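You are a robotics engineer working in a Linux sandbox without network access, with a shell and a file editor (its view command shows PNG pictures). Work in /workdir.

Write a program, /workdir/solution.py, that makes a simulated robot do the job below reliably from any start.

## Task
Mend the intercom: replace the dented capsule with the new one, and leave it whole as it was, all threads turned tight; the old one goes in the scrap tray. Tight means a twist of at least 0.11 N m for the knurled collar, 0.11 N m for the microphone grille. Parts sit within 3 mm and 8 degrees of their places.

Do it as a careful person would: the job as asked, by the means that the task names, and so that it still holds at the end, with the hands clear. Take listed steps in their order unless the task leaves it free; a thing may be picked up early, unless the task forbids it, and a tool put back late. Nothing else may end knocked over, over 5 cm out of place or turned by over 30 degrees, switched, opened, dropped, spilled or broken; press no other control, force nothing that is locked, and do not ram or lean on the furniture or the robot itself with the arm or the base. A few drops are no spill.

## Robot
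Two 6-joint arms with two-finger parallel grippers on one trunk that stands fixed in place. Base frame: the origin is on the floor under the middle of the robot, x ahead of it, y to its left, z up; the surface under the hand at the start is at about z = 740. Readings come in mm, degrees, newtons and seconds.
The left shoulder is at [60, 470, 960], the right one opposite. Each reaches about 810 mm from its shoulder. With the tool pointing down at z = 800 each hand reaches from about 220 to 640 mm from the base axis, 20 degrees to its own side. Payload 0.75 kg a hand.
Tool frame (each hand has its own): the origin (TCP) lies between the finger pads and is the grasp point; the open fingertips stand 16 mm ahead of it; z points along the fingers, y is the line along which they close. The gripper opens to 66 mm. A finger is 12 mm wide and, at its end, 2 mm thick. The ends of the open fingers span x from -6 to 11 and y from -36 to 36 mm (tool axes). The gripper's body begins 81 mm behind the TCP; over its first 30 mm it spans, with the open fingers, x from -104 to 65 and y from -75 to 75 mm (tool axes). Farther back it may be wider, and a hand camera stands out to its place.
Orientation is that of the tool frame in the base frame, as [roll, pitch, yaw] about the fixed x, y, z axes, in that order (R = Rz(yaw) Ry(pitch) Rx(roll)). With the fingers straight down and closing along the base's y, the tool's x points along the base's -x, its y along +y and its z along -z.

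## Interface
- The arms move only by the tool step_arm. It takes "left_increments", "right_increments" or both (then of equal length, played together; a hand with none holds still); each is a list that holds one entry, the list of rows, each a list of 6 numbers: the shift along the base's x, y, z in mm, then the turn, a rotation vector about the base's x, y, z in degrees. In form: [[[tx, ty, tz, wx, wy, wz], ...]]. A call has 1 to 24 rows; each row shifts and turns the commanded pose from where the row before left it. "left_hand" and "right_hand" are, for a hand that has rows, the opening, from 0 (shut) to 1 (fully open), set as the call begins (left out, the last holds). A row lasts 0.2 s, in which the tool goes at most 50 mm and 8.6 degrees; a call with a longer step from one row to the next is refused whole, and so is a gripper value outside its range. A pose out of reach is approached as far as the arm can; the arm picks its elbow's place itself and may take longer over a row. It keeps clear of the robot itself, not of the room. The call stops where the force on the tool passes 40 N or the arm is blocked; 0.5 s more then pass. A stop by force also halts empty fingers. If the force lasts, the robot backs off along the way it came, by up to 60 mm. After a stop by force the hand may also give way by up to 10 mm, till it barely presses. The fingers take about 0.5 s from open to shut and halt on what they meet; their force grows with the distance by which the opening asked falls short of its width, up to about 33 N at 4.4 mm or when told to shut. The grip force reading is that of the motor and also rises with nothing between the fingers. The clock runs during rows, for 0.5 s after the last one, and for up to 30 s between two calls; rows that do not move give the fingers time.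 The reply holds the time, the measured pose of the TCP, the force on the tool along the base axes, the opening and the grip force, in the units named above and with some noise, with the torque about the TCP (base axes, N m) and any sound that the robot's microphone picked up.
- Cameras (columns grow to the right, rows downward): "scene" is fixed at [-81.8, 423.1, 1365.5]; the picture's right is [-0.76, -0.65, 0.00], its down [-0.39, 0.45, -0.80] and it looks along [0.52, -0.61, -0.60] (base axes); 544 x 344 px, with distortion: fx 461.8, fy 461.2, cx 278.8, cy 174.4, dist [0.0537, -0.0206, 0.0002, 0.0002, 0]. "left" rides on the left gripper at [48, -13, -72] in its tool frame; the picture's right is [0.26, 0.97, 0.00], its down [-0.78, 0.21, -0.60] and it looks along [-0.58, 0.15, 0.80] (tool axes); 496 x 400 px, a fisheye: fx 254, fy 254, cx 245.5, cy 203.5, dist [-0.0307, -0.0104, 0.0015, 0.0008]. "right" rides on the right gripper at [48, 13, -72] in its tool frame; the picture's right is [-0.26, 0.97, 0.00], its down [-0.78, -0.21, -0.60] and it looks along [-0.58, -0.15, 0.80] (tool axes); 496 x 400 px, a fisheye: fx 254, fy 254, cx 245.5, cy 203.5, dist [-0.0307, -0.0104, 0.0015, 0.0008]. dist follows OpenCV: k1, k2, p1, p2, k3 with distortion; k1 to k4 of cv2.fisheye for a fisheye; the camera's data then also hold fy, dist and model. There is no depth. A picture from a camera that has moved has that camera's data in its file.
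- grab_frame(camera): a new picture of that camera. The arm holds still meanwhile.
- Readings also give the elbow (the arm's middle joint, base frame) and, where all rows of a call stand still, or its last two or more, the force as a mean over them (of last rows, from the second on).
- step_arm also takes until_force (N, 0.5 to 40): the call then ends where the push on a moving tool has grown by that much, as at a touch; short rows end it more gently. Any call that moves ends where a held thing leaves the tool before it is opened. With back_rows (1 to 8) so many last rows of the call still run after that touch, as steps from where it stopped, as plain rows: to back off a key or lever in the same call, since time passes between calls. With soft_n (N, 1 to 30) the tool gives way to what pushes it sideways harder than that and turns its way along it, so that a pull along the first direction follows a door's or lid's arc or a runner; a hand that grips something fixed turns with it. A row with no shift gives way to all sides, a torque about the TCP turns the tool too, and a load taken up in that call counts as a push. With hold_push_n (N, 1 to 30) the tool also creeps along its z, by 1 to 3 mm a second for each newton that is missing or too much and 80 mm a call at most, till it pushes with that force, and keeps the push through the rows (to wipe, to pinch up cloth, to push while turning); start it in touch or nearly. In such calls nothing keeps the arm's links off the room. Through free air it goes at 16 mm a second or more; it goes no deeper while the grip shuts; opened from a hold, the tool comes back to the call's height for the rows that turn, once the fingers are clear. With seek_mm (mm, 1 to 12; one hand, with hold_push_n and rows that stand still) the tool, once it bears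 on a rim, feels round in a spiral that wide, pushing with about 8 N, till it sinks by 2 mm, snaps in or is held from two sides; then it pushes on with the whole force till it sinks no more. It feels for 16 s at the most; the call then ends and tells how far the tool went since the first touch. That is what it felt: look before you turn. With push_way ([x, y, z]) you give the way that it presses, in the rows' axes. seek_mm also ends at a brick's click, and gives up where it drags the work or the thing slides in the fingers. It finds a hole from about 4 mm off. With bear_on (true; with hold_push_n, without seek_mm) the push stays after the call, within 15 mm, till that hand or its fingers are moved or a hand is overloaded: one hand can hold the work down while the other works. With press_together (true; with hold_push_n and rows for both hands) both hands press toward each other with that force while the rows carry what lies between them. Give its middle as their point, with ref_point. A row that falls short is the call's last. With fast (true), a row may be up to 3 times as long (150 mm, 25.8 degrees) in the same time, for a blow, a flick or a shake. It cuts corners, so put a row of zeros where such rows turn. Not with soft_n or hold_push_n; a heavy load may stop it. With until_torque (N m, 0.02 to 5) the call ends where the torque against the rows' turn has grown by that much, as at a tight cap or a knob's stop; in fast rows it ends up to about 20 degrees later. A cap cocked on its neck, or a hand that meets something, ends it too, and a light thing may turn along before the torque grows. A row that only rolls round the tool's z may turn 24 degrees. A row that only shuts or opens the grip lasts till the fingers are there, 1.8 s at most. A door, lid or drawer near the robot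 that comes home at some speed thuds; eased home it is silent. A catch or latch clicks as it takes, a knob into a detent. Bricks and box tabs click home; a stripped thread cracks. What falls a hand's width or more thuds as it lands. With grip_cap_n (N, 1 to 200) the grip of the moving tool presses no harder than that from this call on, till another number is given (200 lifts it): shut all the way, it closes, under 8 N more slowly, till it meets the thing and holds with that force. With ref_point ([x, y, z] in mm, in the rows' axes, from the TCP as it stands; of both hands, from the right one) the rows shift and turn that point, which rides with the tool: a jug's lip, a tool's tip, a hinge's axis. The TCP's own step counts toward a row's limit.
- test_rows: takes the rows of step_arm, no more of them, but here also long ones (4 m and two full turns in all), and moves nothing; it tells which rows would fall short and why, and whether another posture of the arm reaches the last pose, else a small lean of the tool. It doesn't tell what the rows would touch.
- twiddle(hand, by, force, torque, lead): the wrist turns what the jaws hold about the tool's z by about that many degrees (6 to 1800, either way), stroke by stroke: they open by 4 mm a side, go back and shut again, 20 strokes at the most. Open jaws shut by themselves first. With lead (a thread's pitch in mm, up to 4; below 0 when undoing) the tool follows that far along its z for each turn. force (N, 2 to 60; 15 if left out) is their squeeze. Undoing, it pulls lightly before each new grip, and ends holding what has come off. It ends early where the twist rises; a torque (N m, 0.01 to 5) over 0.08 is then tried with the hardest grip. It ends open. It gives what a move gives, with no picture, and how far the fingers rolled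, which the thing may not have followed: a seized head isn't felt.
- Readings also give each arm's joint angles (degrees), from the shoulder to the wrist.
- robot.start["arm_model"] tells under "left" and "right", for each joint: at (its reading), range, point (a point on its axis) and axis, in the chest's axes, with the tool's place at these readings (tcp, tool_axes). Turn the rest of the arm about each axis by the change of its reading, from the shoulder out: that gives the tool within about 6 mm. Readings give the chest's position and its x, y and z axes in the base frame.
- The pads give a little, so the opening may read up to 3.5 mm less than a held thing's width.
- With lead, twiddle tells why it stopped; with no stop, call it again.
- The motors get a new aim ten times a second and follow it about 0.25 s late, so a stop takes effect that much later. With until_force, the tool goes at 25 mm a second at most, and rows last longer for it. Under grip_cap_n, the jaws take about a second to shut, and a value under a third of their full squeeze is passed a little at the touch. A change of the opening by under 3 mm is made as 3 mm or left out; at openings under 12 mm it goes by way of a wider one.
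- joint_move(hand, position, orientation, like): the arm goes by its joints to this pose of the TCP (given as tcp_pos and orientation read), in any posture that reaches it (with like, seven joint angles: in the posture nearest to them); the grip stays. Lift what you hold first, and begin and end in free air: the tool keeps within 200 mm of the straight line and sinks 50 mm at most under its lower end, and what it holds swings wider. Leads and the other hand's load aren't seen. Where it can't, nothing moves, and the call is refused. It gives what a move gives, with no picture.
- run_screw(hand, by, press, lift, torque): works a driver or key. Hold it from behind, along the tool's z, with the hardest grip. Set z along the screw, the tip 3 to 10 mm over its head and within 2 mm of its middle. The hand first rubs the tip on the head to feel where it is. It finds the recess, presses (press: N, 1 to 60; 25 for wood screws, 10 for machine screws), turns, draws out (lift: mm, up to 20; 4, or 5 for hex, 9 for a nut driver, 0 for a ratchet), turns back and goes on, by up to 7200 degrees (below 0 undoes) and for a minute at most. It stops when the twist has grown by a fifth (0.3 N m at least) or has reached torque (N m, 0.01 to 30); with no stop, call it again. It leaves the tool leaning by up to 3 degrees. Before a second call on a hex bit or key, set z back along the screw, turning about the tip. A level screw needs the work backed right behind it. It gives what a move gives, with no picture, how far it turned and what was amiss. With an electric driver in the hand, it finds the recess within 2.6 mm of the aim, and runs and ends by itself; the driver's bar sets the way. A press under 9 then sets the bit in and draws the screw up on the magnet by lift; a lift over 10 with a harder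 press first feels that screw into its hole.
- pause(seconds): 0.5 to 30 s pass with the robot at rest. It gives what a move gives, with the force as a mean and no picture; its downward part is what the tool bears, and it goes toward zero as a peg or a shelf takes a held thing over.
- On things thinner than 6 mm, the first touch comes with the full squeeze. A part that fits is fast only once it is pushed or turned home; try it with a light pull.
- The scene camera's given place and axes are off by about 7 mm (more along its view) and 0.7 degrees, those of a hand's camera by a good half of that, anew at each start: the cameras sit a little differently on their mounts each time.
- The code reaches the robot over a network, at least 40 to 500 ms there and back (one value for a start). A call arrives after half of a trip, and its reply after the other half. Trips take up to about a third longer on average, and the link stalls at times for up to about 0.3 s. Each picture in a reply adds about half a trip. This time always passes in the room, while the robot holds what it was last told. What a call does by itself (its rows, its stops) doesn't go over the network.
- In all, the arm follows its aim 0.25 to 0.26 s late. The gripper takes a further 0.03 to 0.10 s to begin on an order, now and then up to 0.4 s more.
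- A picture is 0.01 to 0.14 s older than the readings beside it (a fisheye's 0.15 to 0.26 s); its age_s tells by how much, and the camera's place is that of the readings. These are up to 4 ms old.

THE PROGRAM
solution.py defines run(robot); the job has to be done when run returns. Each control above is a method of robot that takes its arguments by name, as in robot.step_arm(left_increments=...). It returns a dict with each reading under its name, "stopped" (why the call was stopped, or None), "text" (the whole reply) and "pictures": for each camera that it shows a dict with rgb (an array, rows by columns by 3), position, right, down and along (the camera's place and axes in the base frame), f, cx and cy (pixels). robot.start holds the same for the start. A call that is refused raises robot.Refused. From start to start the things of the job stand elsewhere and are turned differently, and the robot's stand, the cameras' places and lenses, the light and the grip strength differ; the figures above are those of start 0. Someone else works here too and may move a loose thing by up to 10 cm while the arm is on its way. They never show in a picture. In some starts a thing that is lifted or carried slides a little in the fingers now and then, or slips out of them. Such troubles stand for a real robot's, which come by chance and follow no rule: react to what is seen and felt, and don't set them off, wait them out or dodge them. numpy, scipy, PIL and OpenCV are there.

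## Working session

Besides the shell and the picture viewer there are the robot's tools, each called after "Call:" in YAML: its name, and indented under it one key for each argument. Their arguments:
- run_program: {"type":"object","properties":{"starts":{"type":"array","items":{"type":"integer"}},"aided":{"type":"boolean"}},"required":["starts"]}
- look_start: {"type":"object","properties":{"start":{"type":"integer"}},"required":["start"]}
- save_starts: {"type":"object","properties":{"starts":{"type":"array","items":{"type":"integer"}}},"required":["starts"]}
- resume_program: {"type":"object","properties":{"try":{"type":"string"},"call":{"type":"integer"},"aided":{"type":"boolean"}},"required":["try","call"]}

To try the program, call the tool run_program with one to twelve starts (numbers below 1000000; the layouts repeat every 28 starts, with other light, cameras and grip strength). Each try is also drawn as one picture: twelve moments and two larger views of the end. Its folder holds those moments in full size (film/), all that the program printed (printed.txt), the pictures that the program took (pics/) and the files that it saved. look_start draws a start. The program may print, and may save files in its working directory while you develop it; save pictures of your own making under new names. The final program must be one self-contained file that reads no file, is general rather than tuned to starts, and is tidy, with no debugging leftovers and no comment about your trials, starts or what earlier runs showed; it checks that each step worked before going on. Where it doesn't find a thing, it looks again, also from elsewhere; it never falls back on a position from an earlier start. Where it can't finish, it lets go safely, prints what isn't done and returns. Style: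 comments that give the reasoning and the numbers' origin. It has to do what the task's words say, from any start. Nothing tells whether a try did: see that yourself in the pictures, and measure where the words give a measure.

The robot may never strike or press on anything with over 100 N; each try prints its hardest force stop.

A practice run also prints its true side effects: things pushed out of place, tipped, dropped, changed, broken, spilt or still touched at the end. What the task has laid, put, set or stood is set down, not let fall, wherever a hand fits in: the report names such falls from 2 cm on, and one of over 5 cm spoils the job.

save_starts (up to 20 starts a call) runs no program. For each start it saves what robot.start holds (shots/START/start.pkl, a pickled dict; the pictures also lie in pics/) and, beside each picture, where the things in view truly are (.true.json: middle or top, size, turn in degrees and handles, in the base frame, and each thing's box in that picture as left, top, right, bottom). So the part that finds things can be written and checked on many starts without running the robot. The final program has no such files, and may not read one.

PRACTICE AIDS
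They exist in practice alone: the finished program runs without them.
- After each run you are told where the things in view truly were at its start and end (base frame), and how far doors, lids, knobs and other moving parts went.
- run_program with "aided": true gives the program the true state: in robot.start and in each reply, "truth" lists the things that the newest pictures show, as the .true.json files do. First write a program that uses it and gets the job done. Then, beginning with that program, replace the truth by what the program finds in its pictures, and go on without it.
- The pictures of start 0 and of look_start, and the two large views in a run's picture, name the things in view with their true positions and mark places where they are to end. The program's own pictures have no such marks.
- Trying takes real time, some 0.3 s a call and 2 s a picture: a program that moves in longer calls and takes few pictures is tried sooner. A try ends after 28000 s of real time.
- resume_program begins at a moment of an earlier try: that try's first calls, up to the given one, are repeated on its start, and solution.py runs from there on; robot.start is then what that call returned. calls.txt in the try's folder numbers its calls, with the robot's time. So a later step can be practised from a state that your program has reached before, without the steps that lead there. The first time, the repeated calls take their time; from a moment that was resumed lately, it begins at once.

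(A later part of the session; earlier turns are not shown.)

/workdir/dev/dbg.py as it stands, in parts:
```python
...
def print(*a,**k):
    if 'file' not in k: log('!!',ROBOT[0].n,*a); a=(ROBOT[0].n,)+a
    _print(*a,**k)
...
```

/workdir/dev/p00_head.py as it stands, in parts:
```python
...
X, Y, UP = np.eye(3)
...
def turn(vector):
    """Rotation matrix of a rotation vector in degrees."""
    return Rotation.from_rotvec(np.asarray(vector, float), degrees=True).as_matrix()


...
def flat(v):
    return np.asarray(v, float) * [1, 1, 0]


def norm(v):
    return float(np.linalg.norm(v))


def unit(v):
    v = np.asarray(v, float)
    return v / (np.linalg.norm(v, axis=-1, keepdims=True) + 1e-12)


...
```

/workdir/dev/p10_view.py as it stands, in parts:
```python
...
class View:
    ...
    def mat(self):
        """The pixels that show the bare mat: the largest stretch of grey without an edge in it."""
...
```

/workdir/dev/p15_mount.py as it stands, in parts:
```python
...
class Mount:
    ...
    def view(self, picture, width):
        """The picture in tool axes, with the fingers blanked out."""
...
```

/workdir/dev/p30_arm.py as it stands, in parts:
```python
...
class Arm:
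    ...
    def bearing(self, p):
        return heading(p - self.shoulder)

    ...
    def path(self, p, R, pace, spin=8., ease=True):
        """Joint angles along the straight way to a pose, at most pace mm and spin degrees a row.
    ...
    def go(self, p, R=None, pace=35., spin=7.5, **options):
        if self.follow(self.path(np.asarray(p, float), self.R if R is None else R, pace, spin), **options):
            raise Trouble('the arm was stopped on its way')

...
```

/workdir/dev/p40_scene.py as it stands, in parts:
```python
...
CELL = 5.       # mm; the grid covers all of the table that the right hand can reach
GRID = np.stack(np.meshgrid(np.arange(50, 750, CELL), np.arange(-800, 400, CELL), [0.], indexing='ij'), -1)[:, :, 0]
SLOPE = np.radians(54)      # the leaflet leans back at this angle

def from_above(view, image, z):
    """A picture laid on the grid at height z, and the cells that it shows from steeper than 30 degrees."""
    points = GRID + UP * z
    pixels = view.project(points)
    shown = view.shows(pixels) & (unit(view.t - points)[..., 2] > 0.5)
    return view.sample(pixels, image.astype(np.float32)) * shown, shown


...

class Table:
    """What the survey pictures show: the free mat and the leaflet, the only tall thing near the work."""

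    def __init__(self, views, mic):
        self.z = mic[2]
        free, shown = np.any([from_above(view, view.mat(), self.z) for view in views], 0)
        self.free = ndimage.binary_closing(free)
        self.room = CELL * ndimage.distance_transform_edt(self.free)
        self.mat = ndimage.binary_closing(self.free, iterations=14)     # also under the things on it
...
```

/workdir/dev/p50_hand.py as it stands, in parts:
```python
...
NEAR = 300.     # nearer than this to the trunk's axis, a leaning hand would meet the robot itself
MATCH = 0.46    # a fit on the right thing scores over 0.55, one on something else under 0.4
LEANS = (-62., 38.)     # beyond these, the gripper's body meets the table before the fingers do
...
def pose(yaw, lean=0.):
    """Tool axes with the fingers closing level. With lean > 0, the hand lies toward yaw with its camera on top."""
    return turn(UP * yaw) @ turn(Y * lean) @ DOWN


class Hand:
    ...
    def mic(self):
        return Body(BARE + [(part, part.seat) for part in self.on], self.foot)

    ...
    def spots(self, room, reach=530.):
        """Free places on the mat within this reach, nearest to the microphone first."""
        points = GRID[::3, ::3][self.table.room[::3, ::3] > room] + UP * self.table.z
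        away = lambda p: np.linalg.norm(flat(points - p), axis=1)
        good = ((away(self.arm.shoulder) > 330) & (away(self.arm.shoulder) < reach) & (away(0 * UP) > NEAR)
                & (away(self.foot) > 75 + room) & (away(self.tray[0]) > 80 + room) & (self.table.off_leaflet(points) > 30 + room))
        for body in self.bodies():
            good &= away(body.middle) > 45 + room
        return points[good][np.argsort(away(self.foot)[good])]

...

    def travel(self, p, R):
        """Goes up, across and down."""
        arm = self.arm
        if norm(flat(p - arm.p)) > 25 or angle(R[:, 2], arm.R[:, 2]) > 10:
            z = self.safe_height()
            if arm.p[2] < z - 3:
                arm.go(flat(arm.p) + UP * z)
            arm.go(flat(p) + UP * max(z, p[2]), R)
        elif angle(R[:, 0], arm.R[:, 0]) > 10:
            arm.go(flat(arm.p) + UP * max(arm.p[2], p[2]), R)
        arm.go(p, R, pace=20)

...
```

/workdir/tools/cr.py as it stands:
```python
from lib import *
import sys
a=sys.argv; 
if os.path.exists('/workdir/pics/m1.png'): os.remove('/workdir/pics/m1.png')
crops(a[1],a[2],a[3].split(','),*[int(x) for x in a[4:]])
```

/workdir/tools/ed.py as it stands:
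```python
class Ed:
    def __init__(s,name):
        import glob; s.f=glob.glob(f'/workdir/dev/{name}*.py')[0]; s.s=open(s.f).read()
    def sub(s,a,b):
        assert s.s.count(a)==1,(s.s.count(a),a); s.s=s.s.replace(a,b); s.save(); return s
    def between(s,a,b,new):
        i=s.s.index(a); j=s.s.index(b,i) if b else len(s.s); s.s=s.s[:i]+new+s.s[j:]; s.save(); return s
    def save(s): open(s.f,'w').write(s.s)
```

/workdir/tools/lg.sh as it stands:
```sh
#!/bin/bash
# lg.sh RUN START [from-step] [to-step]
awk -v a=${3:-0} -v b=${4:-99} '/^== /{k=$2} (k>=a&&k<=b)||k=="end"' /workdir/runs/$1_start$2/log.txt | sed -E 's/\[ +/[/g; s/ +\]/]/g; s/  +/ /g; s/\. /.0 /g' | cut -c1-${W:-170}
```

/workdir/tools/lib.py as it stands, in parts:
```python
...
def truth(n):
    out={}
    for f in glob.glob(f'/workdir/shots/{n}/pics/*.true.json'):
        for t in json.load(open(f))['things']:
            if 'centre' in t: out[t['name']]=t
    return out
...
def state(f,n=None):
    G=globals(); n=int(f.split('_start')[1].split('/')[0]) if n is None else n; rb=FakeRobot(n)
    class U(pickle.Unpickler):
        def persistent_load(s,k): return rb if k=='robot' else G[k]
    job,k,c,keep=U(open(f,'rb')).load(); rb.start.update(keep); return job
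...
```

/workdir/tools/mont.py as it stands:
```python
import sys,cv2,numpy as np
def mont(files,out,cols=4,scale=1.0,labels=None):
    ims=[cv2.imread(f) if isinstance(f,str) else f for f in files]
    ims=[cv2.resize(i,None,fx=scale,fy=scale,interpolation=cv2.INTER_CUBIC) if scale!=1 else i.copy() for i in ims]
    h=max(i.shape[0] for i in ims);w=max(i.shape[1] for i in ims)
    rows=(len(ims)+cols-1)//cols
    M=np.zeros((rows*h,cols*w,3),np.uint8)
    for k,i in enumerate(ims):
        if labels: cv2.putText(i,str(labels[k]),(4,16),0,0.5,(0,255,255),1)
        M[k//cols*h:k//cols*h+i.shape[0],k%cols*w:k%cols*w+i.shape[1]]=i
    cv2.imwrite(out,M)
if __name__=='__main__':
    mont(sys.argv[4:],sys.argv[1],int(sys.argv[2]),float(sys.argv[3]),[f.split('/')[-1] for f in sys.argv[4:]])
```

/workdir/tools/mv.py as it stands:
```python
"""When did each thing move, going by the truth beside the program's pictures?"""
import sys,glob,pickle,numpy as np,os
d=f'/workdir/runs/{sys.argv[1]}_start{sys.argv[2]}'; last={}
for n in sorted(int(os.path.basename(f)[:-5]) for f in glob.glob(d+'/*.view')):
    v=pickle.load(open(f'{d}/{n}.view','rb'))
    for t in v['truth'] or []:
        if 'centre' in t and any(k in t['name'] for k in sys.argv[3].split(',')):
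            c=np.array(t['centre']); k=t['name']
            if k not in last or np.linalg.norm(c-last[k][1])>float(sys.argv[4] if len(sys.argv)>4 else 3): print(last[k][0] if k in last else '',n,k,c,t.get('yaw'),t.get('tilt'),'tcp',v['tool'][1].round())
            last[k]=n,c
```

View /workdir/pics/m1.png

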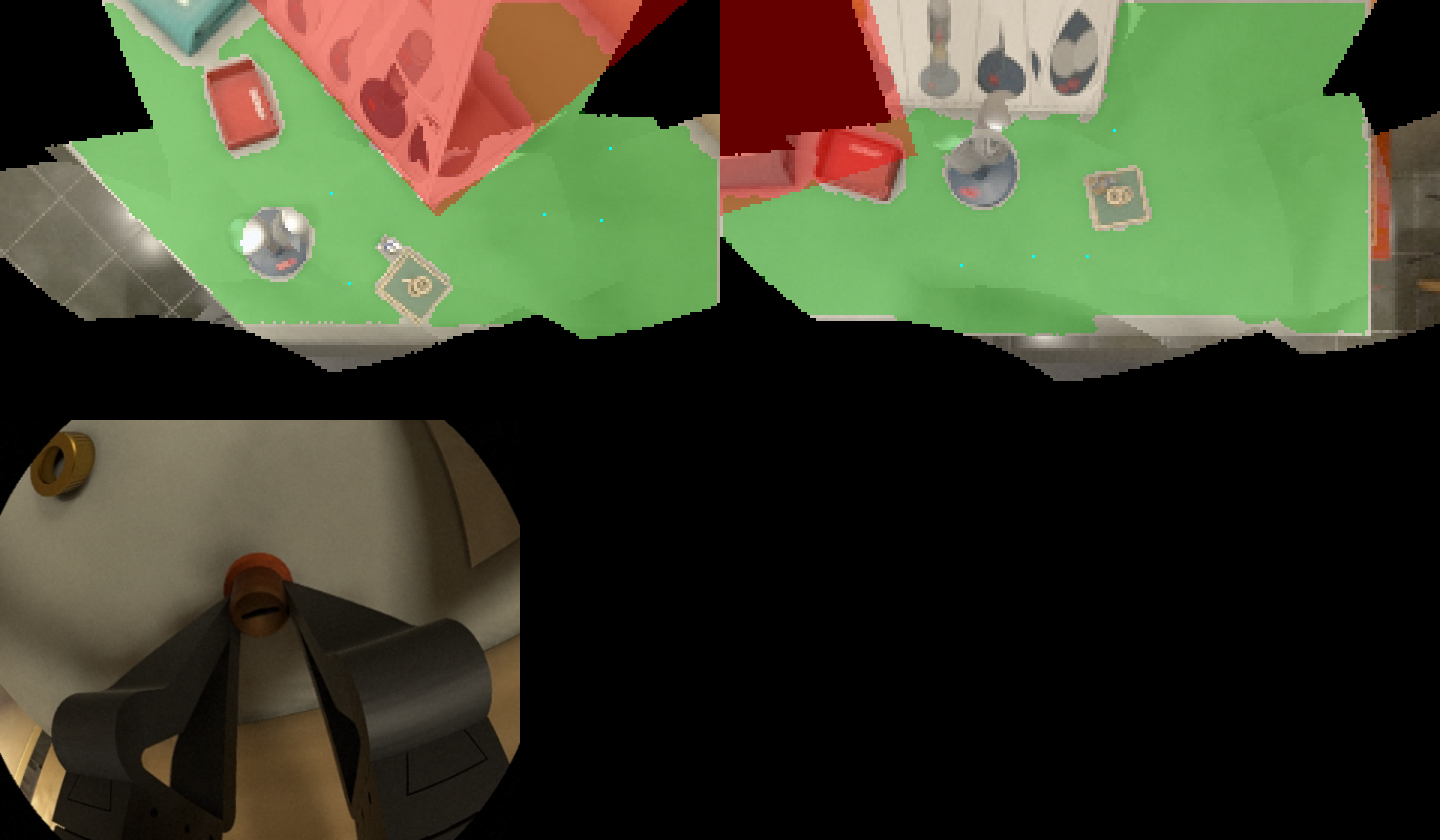

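```bash
cd /workdir/tools; cat > t12.py <<'E'
from lib import *
for n in (0,12,23,5): print({k:v for k,v in truth(n)['intercom leaflet'].items() if k not in('box','name')})
ims=[]
for f,k in (('064_start12',7),('064_start23',8)):
    job=state(sorted(glob.glob(f'/workdir/runs/{f}/step{k}_*.pkl'))[0])
    for v in job.views:
        im=(255*(v.rgb[...,::-1]/255)**.7).astype('uint8'); ims.append(cv2.resize(im,None,fx=.8,fy=.8,interpolation=cv2.INTER_AREA))
mont(ims,'/workdir/pics/m1.png',3)
E
python3 t12.py; ls -d ../runs/*/ | sed 's/.*start//' | sort -n | uniq | tr '\n' ' '; ls ../runs/*/step1_*.pkl | wc -l
```

```text
{'centre': [638.0, -56.0, 873.0], 'size': [420.0, 193.0, 265.0], 'yaw': -92.0, 'tilt': 0, 'foot_top_z': [740.0, 1005.0]}
{'centre': [624.0, -246.0, 873.0], 'size': [420.0, 193.0, 265.0], 'yaw': -139.0, 'tilt': 0, 'foot_top_z': [740.0, 1005.0]}
{'centre': [663.0, -25.0, 873.0], 'size': [420.0, 193.0, 265.0], 'yaw': -92.0, 'tilt': 0, 'foot_top_z': [740.0, 1005.0]}
{'centre': [647.0, -157.0, 873.0], 'size': [420.0, 193.0, 265.0], 'yaw': -91.0, 'tilt': 0, 'foot_top_z': [740.0, 1005.0]}
0/ 1/ 2/ 3/ 4/ 5/ 6/ 7/ 8/ 9/ 10/ 11/ 12/ 13/ 14/ 15/ 16/ 17/ 19/ 22/ 23/ 26/ 38
```

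View /workdir/pics/m1.png

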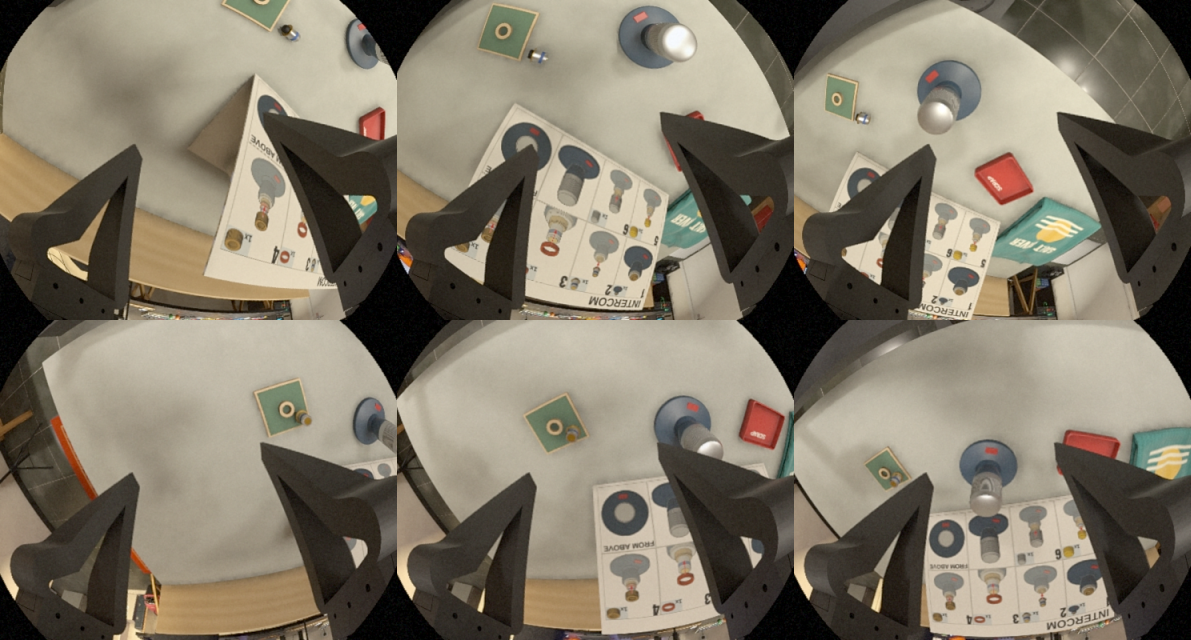

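```bash
cd /workdir/tools; cat > /tmp/e3.py <<'E'
import sys; sys.path.insert(0,'/workdir/tools')
from ed import Ed
s=Ed('p40')
s.sub("SLOPE = np.radians(54)      # the leaflet leans back at this angle","SLOPE, HALF, DEEP = np.radians(54), 210., 195.      # the leaflet's lean, half its width and its depth")
s.between("class Table:",None,'''def find_leaflet(views, mic):
    """The middle of the leaflet's foot, and its turn. The pictures show mat round its face, but none through it."""
    heights = (0, 25, 50)
    maps = [np.any([from_above(view, view.mat(), mic[2] + z) for view in views], 0) for z in heights]
    offsets = np.stack(np.meshgrid(*[CELL * np.arange(-54, 55)] * 2, [0.], indexing='ij'), -1)[:, :, 0]
    best = (-np.inf, None, 0)
    for yaw in range(-80, 81, 2):
        back, side, _ = np.moveaxis(offsets @ turn(UP * yaw), 2, 0)
        score = -1e3 * (np.linalg.norm(flat(GRID - mic), axis=2) > 400)
        for z, (free, shown) in zip(heights, maps):
            depth, out = back - z / np.tan(SLOPE), np.abs(side) - HALF
            # The band lies on both sides of the foot and of the two ends, and counts the other way outside.
            band = (depth > (-5 if z else -25)) * (depth < 30) * (out < 40) * np.clip(np.maximum(-depth, out) / CELL, -1, 1)
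            score = score + cv2.filter2D(2. * free - shown, -1, band, borderType=cv2.BORDER_CONSTANT)
        best = max(best, (score.max(), GRID.reshape(-1, 3)[score.argmax()] + UP * mic[2], yaw), key=lambda b: b[0])
    return best[1:]


class Table:
    """What the survey pictures show: the free mat and the leaflet, the only tall thing near the work."""

    def __init__(self, views, mic):
        self.z = mic[2]
        self.free = ndimage.binary_closing(np.any([from_above(view, view.mat(), self.z)[0] for view in views], 0))
        self.room = CELL * ndimage.distance_transform_edt(self.free)
        self.mat = ndimage.binary_closing(self.free, iterations=14)     # also under the things on it
        self.leaflet = find_leaflet(views, mic)

    def at(self, grid, points):
        index = np.clip(np.round((points - GRID[0, 0])[..., :2] / CELL).astype(int), 0, np.array(grid.shape) - 1)
        return grid[index[..., 0], index[..., 1]]

    def off_leaflet(self, points):
        """How far these points are from the leaflet, whose ends are known to 15 mm only; below 0 inside it."""
        back, side, z = np.moveaxis((points - self.leaflet[0]) @ turn(UP * self.leaflet[1]), -1, 0)
        return np.max([z * np.cos(SLOPE) - back * np.sin(SLOPE), np.abs(side) - HALF - 15, back - DEEP - 15], 0)


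''')
E
python3 /tmp/e3.py; cat > t12.py <<'E'
from lib import *
import time
seen={}
for f in sorted(glob.glob('/workdir/runs/*/step1_*.pkl')):
    n=int(f.split('_start')[1].split('/')[0])
    try: job=state(f)
    except Exception as e: continue
    if not getattr(job,'views',None): continue
    t=time.time(); p,yaw=find_leaflet(job.views,job.foot); T=truth(n); L=T['intercom leaflet']; ty=L['yaw']+90
    R=turn(UP*ty); off=job.foot-T['intercom microphone']['centre']; e=(p-off-(np.array(L['centre'])-96.5*R[:,0]))@R
    print(f.split('/')[3],f'{e[0]:.0f},{e[1]:.0f} y{yaw-ty:.0f}',end=' | ')
print(time.time()-t)
E
python3 t12.py
```

```text
045_start0 -7,-25 y0 | 050_start1 -6,-11 y1 | 050_start2 -5,-9 y-1 | 050_start3 -5,-11 y0 | 050_start4 -4,-2 y-1 | 051_start1 -7,-11 y3 | 051_start2 -4,-9 y-1 | 051_start3 -4,-1 y-2 | 051_start4 -4,-2 y-1 | 054_start1 -7,-12 y1 | 054_start2 -3,-4 y-1 | 054_start23 -9,-17 y0 | 054_start5 -9,1 y-1 | 055_start10 -14,-10 y1 | 055_start11 -7,-25 y1 | 055_start12 -5,-14 y1 | 055_start13 1,-11 y0 | 055_start6 -6,-17 y3 | 055_start7 -3,-5 y1 | 055_start8 -7,-11 y1 | 055_start9 -9,-8 y1 | 061_start12 -2,-10 y-1 | 061_start13 1,-11 y2 | 061_start14 -4,-9 y1 | 061_start15 -6,-13 y1 | 061_start17 -8,-50 y0 | 061_start19 -5,3 y-1 | 061_start22 -1,-21 y2 | 061_start26 -3,-10 y2 | 063_start12 -1,-10 y-1 | 064_start12 -1,-10 y-1 | 064_start13 1,-7 y0 | 064_start15 -7,-8 y-1 | 064_start16 -5,-3 y2 | 064_start17 -7,-50 y2 | 064_start22 -5,-15 y2 | 064_start23 -10,-12 y0 | 064_start26 -3,-10 y2 | 0.5599460601806641
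```

```bash
cd /workdir; cat > /tmp/e4.py <<'E'
import sys; sys.path.insert(0,'/workdir/tools')
from ed import Ed
h=Ed('p50')
h.sub("& (away(self.foot) > 75 + room) & (away(self.tray[0]) > 80 + room) & (self.table.off_leaflet(points) > 30 + room))",
"& (away(self.foot) > 75 + room) & (away(self.tray[0]) > 80 + room)\n                & (self.table.off_leaflet(points) > 30 + room) & (self.table.off_leaflet(points + 190 * UP) > SWEEP))")
h.sub("MATCH = 0.46 ","SWEEP = 120.    # the radius that the gripper's body sweeps as it rolls\nMATCH = 0.46 ")
h.sub('''    def travel(self, p, R):
        """Goes up, across and down."""''','''    def detour(self, start, goal):
        """The waypoints, none or one, that take the gripper round the leaflet's corner on the shoulder's side."""
        def gap(*points):
            return min(self.table.off_leaflet(np.linspace(a, b, 20) + 81 * UP).min() for a, b in zip(points, points[1:]))

        wanted = min(SWEEP, gap(start, start), gap(goal, goal)) - 5
        if gap(start, goal) > wanted:
            return []
        inward = unit(flat(self.arm.shoulder - (start + goal) / 2))
        vias = [np.maximum(start + share * (goal - start) + out * inward, [NEAR - 40, -np.inf, 0])
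                for out in range(20, 200, 20) for share in (0.5, 0.3, 0.7)]
        return [max(vias, key=lambda via: min(gap(start, via, goal), wanted))]

    def travel(self, p, R):
        """Goes up, across and down."""''')
h.sub('''            arm.go(flat(p) + UP * max(z, p[2]), R)
''','''            over = flat(p) + UP * max(z, p[2])
            for via in self.detour(arm.p, over) if self.table else []:
                arm.go(via, pose(arm.bearing(via) - arm.q[5]))
            arm.go(over, R)
''')
E
python3 /tmp/e4.py; W=190 tools/lg.sh 064 15 1 1 | grep -v 'sit \|see mic' | head -60
```

```text
== 1 find the new capsule call 28 t 46 [interco 345 -91 778 y-41 t0]
 32 located new capsule [384.4 -234.3 748.8] [13.7 -97.4] 0.75 [new cap 384 -234 752 y-111 t98]
 choose 0 [375.3 -235.6 755.6] yaw -172 lean 38
 38 see new ca [395.3 -211.5 756.1] d [-4.3 20.4 5.1] tilt [15.1 -97.2] 0.63 0.58
 45 see new ca [395.6 -214.8 753.7] d [0.2 -3.7 -1.1] tilt [16.0 -93.5] 0.61 0.65
 61 see new ca [398.1 -212.2 750.2] d [2.5 2.7 -4.1] tilt [15.8 -95.1] 0.51 0.55
 >> 64 step_arm stopped in row 4 (right hand): the force on the tool passed its limit at 42 N (the readings are from after the stop); the commanded pose is now the measured one
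!! 65 Trying again, since the arm was stopped on its way.
 79 see new ca [399.4 -231.5 756.2] d [-0.2 0.6 5.3] tilt [13.8 -96.9] 0.64 0.55
 choose 4 [375.2 -235.0 760.9] yaw -172 lean 38
 86 see new ca [393.0 -214.8 761.4] d [-6.5 16.5 6.5] tilt [14.4 -93.2] 0.64 0.57
 102 see new ca [395.5 -214.9 753.8] d [2.6 -0.5 -7.8] tilt [16.7 -93.7] 0.63 0.66
 >> 116 step_arm stopped in row 3 (right hand): the force on the tool passed its limit at 40 N (the readings are from after the stop); the commanded pose is now the measured one
!! 117 Trying again, since the arm does not get to its place.
 131 see new ca [400.2 -231.1 752.3] d [0.7 0.7 -3.8] tilt [12.6 -96.8] 0.67 0.59
 choose 28 [375.9 -234.3 757.1] yaw -173 lean 38
 138 see new ca [394.4 -213.2 755.2] d [-5.6 17.3 2.9] tilt [15.9 -96.4] 0.55 0.54
 140 see new ca [395.7 -215.2 753.2] d [1.1 -2.0 -0.7] tilt [15.1 -92.8] 0.58 0.55
!! 149 Trying again, since the arm does not get to its place.
 163 see new ca [399.4 -230.9 756.1] d [-0.8 -0.0 4.2] tilt [13.8 -95.6] 0.55 0.52
 choose 53 [375.1 -234.4 761.2] yaw -172 lean 38
 170 see new ca [395.5 -211.2 756.6] d [-3.7 19.3 -0.3] tilt [15.9 -97.3] 0.55 0.54
 188 see new ca [395.9 -215.2 753.7] d [0.3 -4.2 -1.4] tilt [16.4 -93.1] 0.62 0.65
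 >> 202 step_arm stopped in row 4 (right hand): the force on the tool passed its limit at 40 N (the readings are from after the stop); the commanded pose is now the measured one
!! 203 Trying again, since the arm does not get to its place.
 217 see new ca [400.8 -230.9 748.2] d [1.5 -0.2 -8.2] tilt [14.6 -96.3] 0.59 0.53
 choose 34 [376.6 -234.6 753.1] yaw -171 lean 38
 224 see new ca [394.5 -213.0 755.8] d [-6.3 17.7 7.6] tilt [15.6 -96.2] 0.53 0.54
!! 235 Trying again, since the arm does not get to its place.
 249 see new ca [399.3 -231.6 755.2] d [-1.5 -0.3 7.] tilt [13.1 -96.6] 0.68 0.58
 choose 43 [375.1 -234.9 760.] yaw -172 lean 38
 256 see new ca [395.1 -212.3 755.6] d [-4.1 18.7 -0.] tilt [16.1 -97.3] 0.60 0.57
 263 see new ca [395.8 -214.0 753.6] d [0.6 -1.6 -0.7] tilt [15.4 -93.6] 0.56 0.55
 >> 275 step_arm stopped in row 4 (right hand): the force on the tool passed its limit at 40 N (the readings are from after the stop); the commanded pose is now the measured one
!! 276 Trying again, since the arm does not get to its place.
 290 see new ca [399.0 -231.0 756.8] d [-0.4 0.3 2.] tilt [14.2 -95.4] 0.62 0.53
 choose 88 [386.7 -232.8 766.1] yaw 8 lean 0
 295 see new ca [399.3 -229.9 753.3] d [0.4 1.1 -3.8] tilt [14.3 -96.3] 0.62 0.57
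 298 see new ca [399.8 -229.3 751.9] d [0.6 0.4 -1.7] tilt [15.2 -97.1] 0.59 0.63
 302 see new ca [399.8 -229.1 752.1] d [-0.0 -0.0 0.5] tilt [16.3 -96.1] 0.54 0.58
 304 shut new ca [-12.4 0.0 9.] w 23.4 p [387.8 -231.8 761.3] q [-4.9 41.4 34.3]
 306 held new ca [-13.1 -0.0 9.4] -97.4 w 23.4 <[-0.7 -0.3 0.4] -97 0.52 0.56> <[-1.0 -0.2 1.8] -92 0.64 0.62> [new cap 385 -233 782 y-107 t97]
 choose 7 [409.5 -377.9 763.5] yaw -256 lean -1
 311 held new ca [-12.6 -0.0 8.8] -97.4 w 23.4 <[0.4 -0.3 -0.6] -97 0.59 0.56> <[-0.0 -0.2 0.9] -92 0.62 0.57> [new cap 408 -383 784 y-9 t96]
 323 feel True 778.2->761.4 of 746.8 -0.4/3 -0.6/3 -0.8/2 -1.8/1 -0.4/2 -1.1/3 -0.3/3 -0.2/3 -0.4/6 lat [-0.8 0.5]
 326 let go new ca [405.3 -365.2 752.8] [95.1 24.4]
 329 see new ca [407.1 -369.1 752.8] d [1.7 -3.7 -2.4] tilt [97.6 24.6] 0.77 0.72
 choose 104 [413.1 -392.7 756.7] yaw -76 lean 38
 335 see new ca [391.7 -366.6 745.9] d [-16.0 2.6 -8.] tilt [101.2 22.7] 0.65 0.57
 338 see new ca [395.2 -366.8 748.9] d [4.5 -0.4 5.6] tilt [93.3 25.5] 0.64 0.67
 351 see new ca [395.1 -367.0 749.2] d [-0.0 -0.2 0.3] tilt [93.1 25.7] 0.57 0.63
 354 see new ca [395.5 -367.2 749.] d [0.5 -0.2 -0.2] tilt [93.0 25.9] 0.57 0.63
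 356 shut new ca [16.0 0.0 18.9] w 18.2 p [401.4 -390.8 754.2] q [44.2 51.5 37.9]
 358 held new ca [16.8 -0.0 20.1] 58.3 w 18.2 <[0.8 -0.1 1.2] 58 0.67 0.73> <[1.2 -0.1 0.7] 60 0.68 0.74> [new cap 405 -382 783 y-30 t100]
 choose 54 [296.0 -235.7 764.8] yaw -224 lean -58
 364 held new ca [17.4 0.0 18.5] 58.3 w 18.2 <[0.6 0.1 -1.6] 58 0.64 0.71> <[0.8 0.1 -1.8] 59 0.64 0.71> [new cap 305 -228 791 y-62 t7]
 379 feel True 780.6->761.8 of 748.5 0.2/3 -0.2/3 -1.0/4 -0.6/2 -0.0/3 -0.2/3 -0.2/3 0.2/6 1.6/11 lat [-0.1 0.3]
 382 let go new ca [291.0 -230.7 737.3] [-0.0 -0.1]
 387 see new ca [307.2 -226.0 737.7] d [16.7 4.4 -2.3] tilt [0.7 1.2] 0.75 0.67
== end 1268 2011.9 [interco 344 -92 778 y-39 t0] [new cap 344 -92 825 y-53 t0] [microph 344 -92 831 y27 t0] [dented 449 154 759 y0 t0] [scrap t 448 155 751 y-119 t0] [t-shirt 598 405 751 y0 
```

```bash
cd /workdir; W=210 tools/lg.sh 064 22 11 11 | grep -v 'see mic' | head -34; W=200 tools/lg.sh 064 13 9 9 | grep -v 'see mic' | head -12;  W=200 tools/lg.sh 064 26 9 9 | grep -v 'see mic' | head -60
```

```text
== 11 put on the grille call 638 t 1033 [interco 282 -39 778 y-122 t0]
 choose 0 [396.5 -109.3 779.6] yaw 47 lean 0
 644 see grille [378.4 -134.1 745.3] d [-18.1 -24.9 3.8] tilt [-0.0 0.] 0.04 0.10
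!! 644 Trying again, since the grille is not where it was.
 652 sit grille [0.6 0.2 6.8] 0.16 0.19
 656 see grille [381.4 -130.1 745.8] d [-15.3 -20.8 4.2] tilt [0.3 -0.2] 0.06 0.14
 659 located grille [358.4 -163.8 778.8] [-173.6 40.9] 0.76 [microph 362 -164 768 y-64 t0]
 662 see dented [487.1 -349.0 739.9] d [0.4 1.1 -1.2] tilt [-0.4 -0.5] 0.75 0.81
 choose 4 [365.2 -163.8 788.9] yaw 1 lean 38
 668 see grille [363.4 -161.3 792.8] d [4.7 1.8 -14.4] tilt [112.5 -140.1] 0.75 0.83
 671 see grille [363.6 -161.2 792.1] d [-0.1 1.4 -0.7] tilt [-162.0 -75.2] 0.67 0.81
 680 see grille [361.4 -162.7 791.8] d [-1.4 -2.5 -0.3] tilt [-64.8 167.5] 0.91 0.00
!! 680 Trying again, since the grille is not where it was.
 689 sit grille [0.5 0.4 6.5] 0.18 0.21
 693 see grille [362.7 -164.8 802.4] d [6.2 3.0 -4.6] tilt [-159.4 69.5] 0.45 0.62
 697 see dented [487.4 -348.9 739.1] d [0.2 -0.1 -0.8] tilt [0.2 -0.9] 0.74 0.81
 choose 10 [369.7 -165.6 784.2] yaw -30 lean 38
 703 see grille [367.2 -161.5 794.7] d [0.4 2.3 -7.8] tilt [-149.1 -91.6] 0.66 0.78
 705 see grille [363.5 -161.9 791.3] d [-1.7 -3.4 -3.5] tilt [-176.4 -32.8] 0.66 0.81
 708 see grille [364.3 -162.2 793.3] d [1.6 -0.6 2.1] tilt [-43.0 174.] 0.93 0.00
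!! 708 Trying again, since the grille is not where it was.
 717 sit grille [0.8 0.5 1.8] 0.24 0.23
 721 see grille [362.5 -165.6 795.3] d [0.1 -1.3 -7.1] tilt [-152.4 84.6] 0.34 0.00
 724 located grille [270.4 33.2 766.1] [31.8 84.1] 0.61 [microph 362 -164 768 y-64 t0]
 727 see dented [487.0 -348.9 740.4] d [-0.3 0.2 1.3] tilt [-0.3 -0.5] 0.70 0.78
!! 727 Trying again, since there is no room for the hand.
 735 sit grille [0.7 0.2 4.6] 0.21 0.21
 739 see grille [240.5 22.8 764.8] d [-3.0 -19.9 -1.3] tilt [30.8 84.5] 0.06 0.12
 742 located grille [537.4 -6.8 766.8] [89.2 -11.2] 0.70 [microph 362 -164 768 y-64 t0]
 745 see dented [486.9 -349.0 740.1] d [-0.1 0.1 -0.3] tilt [-0.7 -0.6] 0.79 0.83
!! 745 Trying again, since there is no room for the hand.
 753 sit grille [0.8 0.3 -0.5] 0.23 0.21
 757 see grille [547.8 39.0 772.1] d [7.4 17.5 6.3] tilt [88.2 -9.9] 0.32 0.53
 761 see dented [487.1 -348.7 739.9] d [0.1 0.1 -0.2] tilt [-0.0 -0.9] 0.79 0.83
== 9 put on the knurled collar call 495 t 764 [interco 336 -99 778 y-103 t0]
 choose 0 [470.2 -364.6 759.7] yaw 14 lean 0
 501 see knurle [465.2 -385.2 747.3] d [-5.0 -20.6 7.7] tilt [-0.0 -0.] 0.09 0.10
!! 501 Trying again, since the knurled collar is not where it was.
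 512 see grille [456.6 -156.1 740.2] d [0.9 -0.4 0.5] tilt [-0.3 -0.2] 0.70 0.68
 516 see pop fi [380.9 -351.2 734.8] d [1.7 -0.2 -4.9] tilt [-0.5 -1.9] 0.76 0.80
 516 sit knurled collar [-0.0 0.1 -0.5] 0.29 0.09
 520 see knurle [479.9 -386.3 747.6] d [9.7 -21.7 8.] tilt [0.0 -0.1] 0.10 0.12
 523 located knurled collar [488.8 -415.5 750.9] [-0.0 -0.4] 0.83 [knurled 488 -414 750 y-72 t0]
 526 see dented [247.9 -183.3 738.1] d [3.3 -0.2 -2.1] tilt [2.1 -0.7] 0.67 0.74
 choose 1 [488.9 -415.5 761.2] yaw 7 lean 0
 532 see knurle [489.5 -413.8 740.2] d [0.6 1.8 -1.] tilt [-0.0 -0.] 0.75 0.68
== 9 put on the knurled collar call 364 t 582 [interco 347 -1 778 y-168 t0]
 choose 0 [380.8 -305.0 759.6] yaw 27 lean 0
 370 see knurle [381.0 -305.0 740.3] d [0.2 -0.1 0.7] tilt [0.0 -0.] 0.78 0.75
 372 see knurle [381.0 -304.8 740.5] d [-0.1 0.3 0.2] tilt [0.1 -0.1] 0.76 0.74
 378 see knurle [380.8 -305.4 740.9] d [-0.2 -0.6 0.4] tilt [0.1 -0.2] 0.82 0.78
 380 shut knurle [0.6 -0.0 20.3] w 34.2 p [381.0 -304.8 761.4] q [-1.9 34.8 -0.6]
 382 held knurle [0.1 0.0 20.3] 0.0 w 34.2 <[-0.5 0.0 0.1] -0 0.89 0.83> <[-0.6 0.0 0.1] -1 0.89 0.83> [knurled 381 -307 781 y-121 t0]
 386 held knurle [0.3 0.0 20.1] 0.0 w 34.2 <[0.2 0.1 -0.2] 0 0.81 0.78> <[0.0 0.0 -0.1] -0 0.85 0.80> [knurled 346 -2 874 y-89 t0]
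 389 held knurle [0.2 -0.0 20.3] 0.0 w 34.2 <[-0.1 -0.0 0.1] 0 0.90 0.81> <[-0.3 0.0 0.2] -1 0.88 0.80> [knurled 348 0 859 y-90 t0]
 404 held knurle [0.1 0.0 20.3] 0.0 w 34.2 <[-0.0 0.0 0.1] 0 0.90 0.83> <[-0.2 0.0 0.1] -1 0.90 0.83> [knurled 348 0 852 y-89 t0]
 411 held knurle [0.1 0.0 20.3] 0.0 w 34.2 <[0.0 0.0 -0.] 0 0.77 0.75> <[-0.2 0.0 0.2] -1 0.81 0.78> [knurled 346 -1 852 y-89 t1]
 419 feel False 862.6->849.5 of 847.9 2.1/-1 1.0/2 1.5/2 1.3/2 2.0/2 1.2/2 2.4/2 1.6/2 lat [0.5 2.5]
 419 short 3.38
 424 feel True 847.8->842.6 of 824.0 -1.3/-1 0.3/1 0.8/3 2.7/8 lat [0.8 1.4]
 424 short 12.38
 425 push -5 False [345.3 1.3 838.8] F [1.3 1.9 3.]
 426 stirred 5.38
 428 feel True 835.6->834.8 of 824.0 2.6/-0 3.1/6 lat [0.5 1.2]
 428 short 4.58
 429 push -5 False [345.8 1.1 830.2] F [-0.9 -2.1 2.5]
 430 stirred -0.42
 lowered True sag [0.0, -0.08, -0.27, -0.03, 0.14, -0.12] [0.06, -0.03, -0.25, -0.09, 0.09, -0.1]
 433 let go knurle [345.1 -0.0 809.5] [-0.4 0.4]
 435 sit knurled collar [-0.1 0.0 0.6] 0.77 0.73
 452 shut knurle [-0.0 -0.0 20.3] w 35.4 p [345.4 0.8 827.9] q [-0.8 71.0 -161.9]
 453 push -14 False [345.1 0.4 825.6] F [1.1 0.9 16.2]
 531 let go knurle [345.6 0.7 802.9] [0.1 0.3]
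 twist 27 8 18 19* 24 22* 15 22 19* 20 13* 23 21* 24 24* 23 22* 14 25 28* 23 22* 27 28* 22 21* 31 34*
 568 shut knurle [0.1 -0.0 19.2] w 35.4 p [345.5 -0.4 825.7] q [-1.1 70.4 158.1]
 569 push -10 False [345.6 -0.5 825.6] F [1.4 1.8 13.2]
 577 let go knurle [344.8 0.5 806.7] [0.3 -0.1]
 586 shut knurle [-0.1 -0.0 20.] w 34.2 p [345.4 0.0 826.9] q [-0.8 70.8 158.5]
 589 let go knurle [344.8 0.4 807.5] [0.2 0.3]
 609 shut knurle [-0.5 -0.0 20.5] w 35.1 p [345.7 0.2 829.7] q [-1.0 71.1 158.]
 614 lift [10.5 -0.4] 0.86
 616 held knurle [0.9 0.0 19.2] -0.3 w 35.1 <[1.3 0.1 -1.4] -0 0.92 0.87> <[1.3 0.1 -1.4] -1 0.92 0.87> [knurled 346 -3 861 y26 t0]
 twist -4*
 choose 2 [380.8 -304.6 758.7] yaw 27 lean 0
 622 held knurle [0.8 -0.0 19.4] -0.3 w 35.1 <[-0.1 -0.1 0.2] -0 0.86 0.77> <[-0.2 -0.1 0.3] -1 0.83 0.77> [knurled 380 -307 770 y-163 t1]
 629 feel True 765.9->760.2 of 750.9 0.4/2 0.3/3 0.7/2 0.9/2 1.2/5 2.5/9 lat [-0.4 -0.3]
 632 let go knurle [379.8 -304.9 740.8] [0.1 -0.1]
!! 632 Trying again, since the knurled collar went on cocked.
 643 see grille [290.5 -141.0 739.8] d [0.1 -0.0 0.2] tilt [0.2 -0.8] 0.78 0.68
 647 see pop fi [337.7 -228.6 733.6] d [0.3 0.6 -5.9] tilt [-2.3 -1.2] 0.79 0.84
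 651 see dented [396.3 -394.4 740.4] d [1.4 -0.0 -0.3] tilt [1.4 1.4] 0.73 0.78
 651 sit knurled collar [-0.1 -0.0 0.3] 0.28 0.08
 655 see knurle [379.7 -305.4 741.8] d [-0.1 -0.5 2.3] tilt [-0.3 -0.4] 0.84 0.82
 choose 7 [379.7 -305.4 761.8] yaw -48 lean 0
 660 see knurle [402.3 -309.8 742.1] d [22.6 -4.4 0.3] tilt [-0.0 -0.] 0.02 0.00
!! 660 Trying again, since the knurled collar is not where it was.
 672 see grille [291.4 -141.5 740.] d [0.4 0.1 0.1] tilt [-0.5 -1.5] 0.73 0.66
 676 see pop fi [337.9 -228.3 733.3] d [0.2 0.4 -0.3] tilt [-2.8 -1.] 0.78 0.83
 680 see dented [396.1 -394.8 740.7] d [-0.3 -0.2 0.3] tilt [0.7 1.] 0.76 0.80
 680 sit knurled collar [0.0 -0.0 -0.4] 0.27 0.09
 684 see knurle [386.9 -293.8 741.8] d [7.2 11.6 -0.] tilt [-0.3 -0.4] 0.00 0.00
 693 located knurled collar [291.5 -308.2 744.2] [-0.0 0.5] 0.81 [knurled 291 -311 750 y-162 t0]
 choose 312 [291.9 -305.4 754.1] yaw -100 lean -15
 699 see knurle [289.2 -307.6 739.8] d [-2.0 0.5 5.3] tilt [0.5 1.2] 0.85 0.74
 702 see knurle [289.5 -308.1 739.8] d [0.3 -0.4 0.] tilt [0.3 1.2] 0.78 0.69
 705 see knurle [289.5 -308.3 740.] d [0.0 -0.2 0.2] tilt [0.1 1.3] 0.78 0.70
```

```bash
cd /workdir; grep -h 'twist [0-9]' runs/061_start13/log.txt runs/064_start{12,15,17,26}/log.txt | cut -c1-330; cd tools; python3 cr.py 064 22 656,659,668,671,680,693,724,742 110 1 4
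```

```text
  twist 24 8 -1 2 0 2 5 1 2 4 7 -1 8 3 7 3 -5 1 1 1 3 -1 3 19 24*
  twist 2*
  twist 56 3 6 2 1 5 5 1 3 6 -3 0 6 3 9 4 4 3 4 6 4 5 8 6 3 5 6 3 3 3 6 -2 4 5 5 4 0 3 1 0 4 2 5 -1 -2 9 9 6 7 18 17* 21 22* 25 23* 51 47*
  twist 55 3 7 1 2 4 5 -1 -1 1 1 0 1 4 2 1 -1 0 6 8 7 4 4 4 0 5 4 1 3 1 1 2 -1 -1 -1 9 3 8 2 -2 3 -1 3 13 2* 7 5 13 11* 5 5 6 20 19* 26 26*
  twist 56 6 3 4 0 4 7 1 4 0 7 8 0 7 3 3 3 3 2 8 0 4 5 6 -1 3 5 2 4 6 1 4 7 5 4 4 4 2 5 1 1 -3 9 6 5 -5 7 6 7 19 18* 17 16* 20 19* 44 42*
  twist 53 -1 4 5 7 5 3 2 2 4 5 7 2 7 7 10 7 1 6 2 6 1 3 3 -1 4 2 3 3 4 6 6 6 8 7 4 2 4 2 7 6 4 6 4 2 2 2 9 22 23* 21 22* 69 68*
  twist 53 5 3 1 -3 0 -4 0 0 -8 2 1 5 -1 -3 3 0 3 2 5 7 3 0 4 0 0 2 2 4 5 -1 -3 3 8 -2 3 3 3 0 -3 4 0 0 -4 2 0 2 0 0 8 16 16* 22 23*
  twist 54 4 6 -1 0 3 -1 -2 -2 -3 5 1 1 0 4 4 5 3 4 4 7 0 -1 0 3 2 2 5 2 4 -1 5 -3 2 3 -5 0 -3 2 -6 3 -1 4 2 5 -3 3 -1 3 14 17* 20 21* 32 26*
  twist 54 2 11 3* 10 6 3 8 6 4 3 8 11 2 5 8 4 10 6 0 5 6 8 5 3 6 2 5 5 10 6 4 0 9 2 7 5 6 7 5 7 7 5 8 11 12 6 2 3 2 11 24 24* 31 34*
  twist 57 15 8* 5 3 1 5 5 5 3 7 10 9 2 0 5 8 2 7 6 2 5 7 7 3 5 5 5 5 12 11 14 10* 0 2 5 5 5 3 4 7 5 5 3 9 9 9 12 5 2 4 8 23 22* 21 21* 29 26*
  twist 27 8 18 19* 24 22* 15 22 19* 20 13* 23 21* 24 24* 23 22* 14 25 28* 23 22* 27 28* 22 21* 31 34*
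  twist 56 11 3 6 4 2 0 5 0 3 1 4 8 6 -1 4 2 4 2 2 4 -1 6 5 1 6 4 5 3 0 6 3 -3 2 2 5 1 17 10* 18 11* 21 12* 22 13* 23 15* 26 13* 20 13* 25 16* 24 20* 29 24*
  twist 54 2 2 4 4 -1 2 1 1 -1 1 3 5 1 0 0 1 0 3 6 2 6 1 3 2 -2 1 -2 6 7 3 6 1 2 4 5 1 -4 2 0 1 2 1 2 1 3 8 13 17* 23 23* 22 22* 29 30*
```

View /workdir/pics/m1.png

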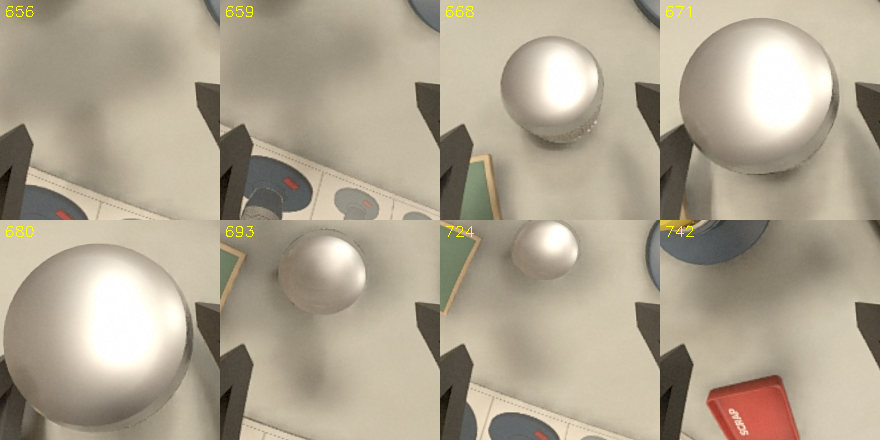

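```bash
cd /workdir/tools; python3 mv.py 064 13 knurled 20 | cut -c1-110; python3 mv.py 064 22 grille 20 | cut -c1-110; grep -h '^==' ../runs/064_start{13,22}/log.txt | cut -c1-50 | sed -n '9,10p;26,28p'; python3 mv.py 055 10 new,grille,filter,dented,knurled 30 | cut -c1-110
```

```text
 208 knurled collar [337. -94. 818.] -103.0 0 tcp [339. -99. 900.]
318 320 knurled collar [335. -98. 862.] 121.0 0 tcp [ 338. -102.  871.]
320 326 knurled collar [ 473. -363.  772.] -73.0 0 tcp [ 473. -364.  781.]
326 345 knurled collar [ 470. -363.  750.] -73.0 0 tcp [340. -98. 895.]
495 501 knurled collar [ 488. -414.  750.] -72.0 0 tcp [ 470. -366.  808.]
546 550 knurled collar [ 489. -413.  780.] -72.0 0 tcp [ 490. -414.  791.]
550 554 knurled collar [339. -98. 874.] -26.0 0 tcp [ 342. -102.  884.]
565 593 knurled collar [336. -99. 820.] -26.0 0 tcp [349. -89. 872.]
 7 microphone grille [282. -38. 831.] -122.0 0 tcp [ 368. -400. 1004.]
103 105 microphone grille [280. -43. 890.] 108.0 1 tcp [278. -43. 900.]
105 111 microphone grille [ 396. -106.  792.] -64.0 0 tcp [ 395. -108.  802.]
111 130 microphone grille [ 395. -109.  768.] -65.0 0 tcp [282. -36. 902.]
638 644 microphone grille [ 362. -164.  768.] -64.0 0 tcp [ 395. -107.  830.]
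== 8 put on the shock ring call 440 t 684 [interco
== 9 put on the knurled collar call 495 t 764 [int
== 10 put on the pop filter call 567 t 921 [interc
== 11 put on the grille call 638 t 1033 [interco 2
 6 new capsule [ 450. -328.  763.] 128.0 0 tcp [ 371. -401. 1006.]
 6 microphone grille [ 431. -144.  831.] -137.0 0 tcp [ 371. -401. 1006.]
 79 pop filter [ 431. -144.  838.] -136.0 0 tcp [ 430. -147.  899.]
 79 knurled collar [ 431. -144.  818.] -136.0 0 tcp [ 430. -147.  899.]
77 79 microphone grille [ 430. -145.  890.] 107.0 2 tcp [ 430. -147.  899.]
79 83 microphone grille [350. -61. 795.] 49.0 1 tcp [351. -64. 804.]
118 122 pop filter [ 305. -138.  772.] -93.0 1 tcp [ 307. -138.  782.]
 122 dented capsule [ 431. -144.  825.] -136.0 0 tcp [ 307. -138.  782.]
189 191 knurled collar [ 428. -146.  862.] 94.0 1 tcp [ 429. -148.  871.]
191 196 knurled collar [ 333. -228.  770.] -157.0 1 tcp [ 334. -231.  780.]
228 232 dented capsule [ 531. -243.  778.] -149.0 1 tcp [ 536. -243.  796.]
254 258 new capsule [ 449. -330.  794.] 127.0 0 tcp [ 453. -331.  806.]
258 262 new capsule [ 429. -145.  856.] 148.0 0 tcp [ 432. -145.  868.]
366 370 knurled collar [ 332. -228.  781.] -157.0 0 tcp [ 333. -231.  792.]
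370 450 knurled collar [ 385. -203.  750.] 83.0 180 tcp [ 385. -208.  761.]
370 450 microphone grille [308.  -1. 768.] 49.0 0 tcp [ 385. -208.  761.]
454 459 knurled collar [ 483. -425.  787.] 6.0 90 tcp [ 483. -418.  792.]
459 480 knurled collar [ 489. -439.  758.] 3.0 90 tcp [ 487. -480.  806.]
494 499 knurled collar [ 543. -400.  781.] 99.0 1 tcp [ 545. -408.  788.]
499 518 knurled collar [ 546. -401.  750.] 99.0 0 tcp [ 548. -402.  810.]
```

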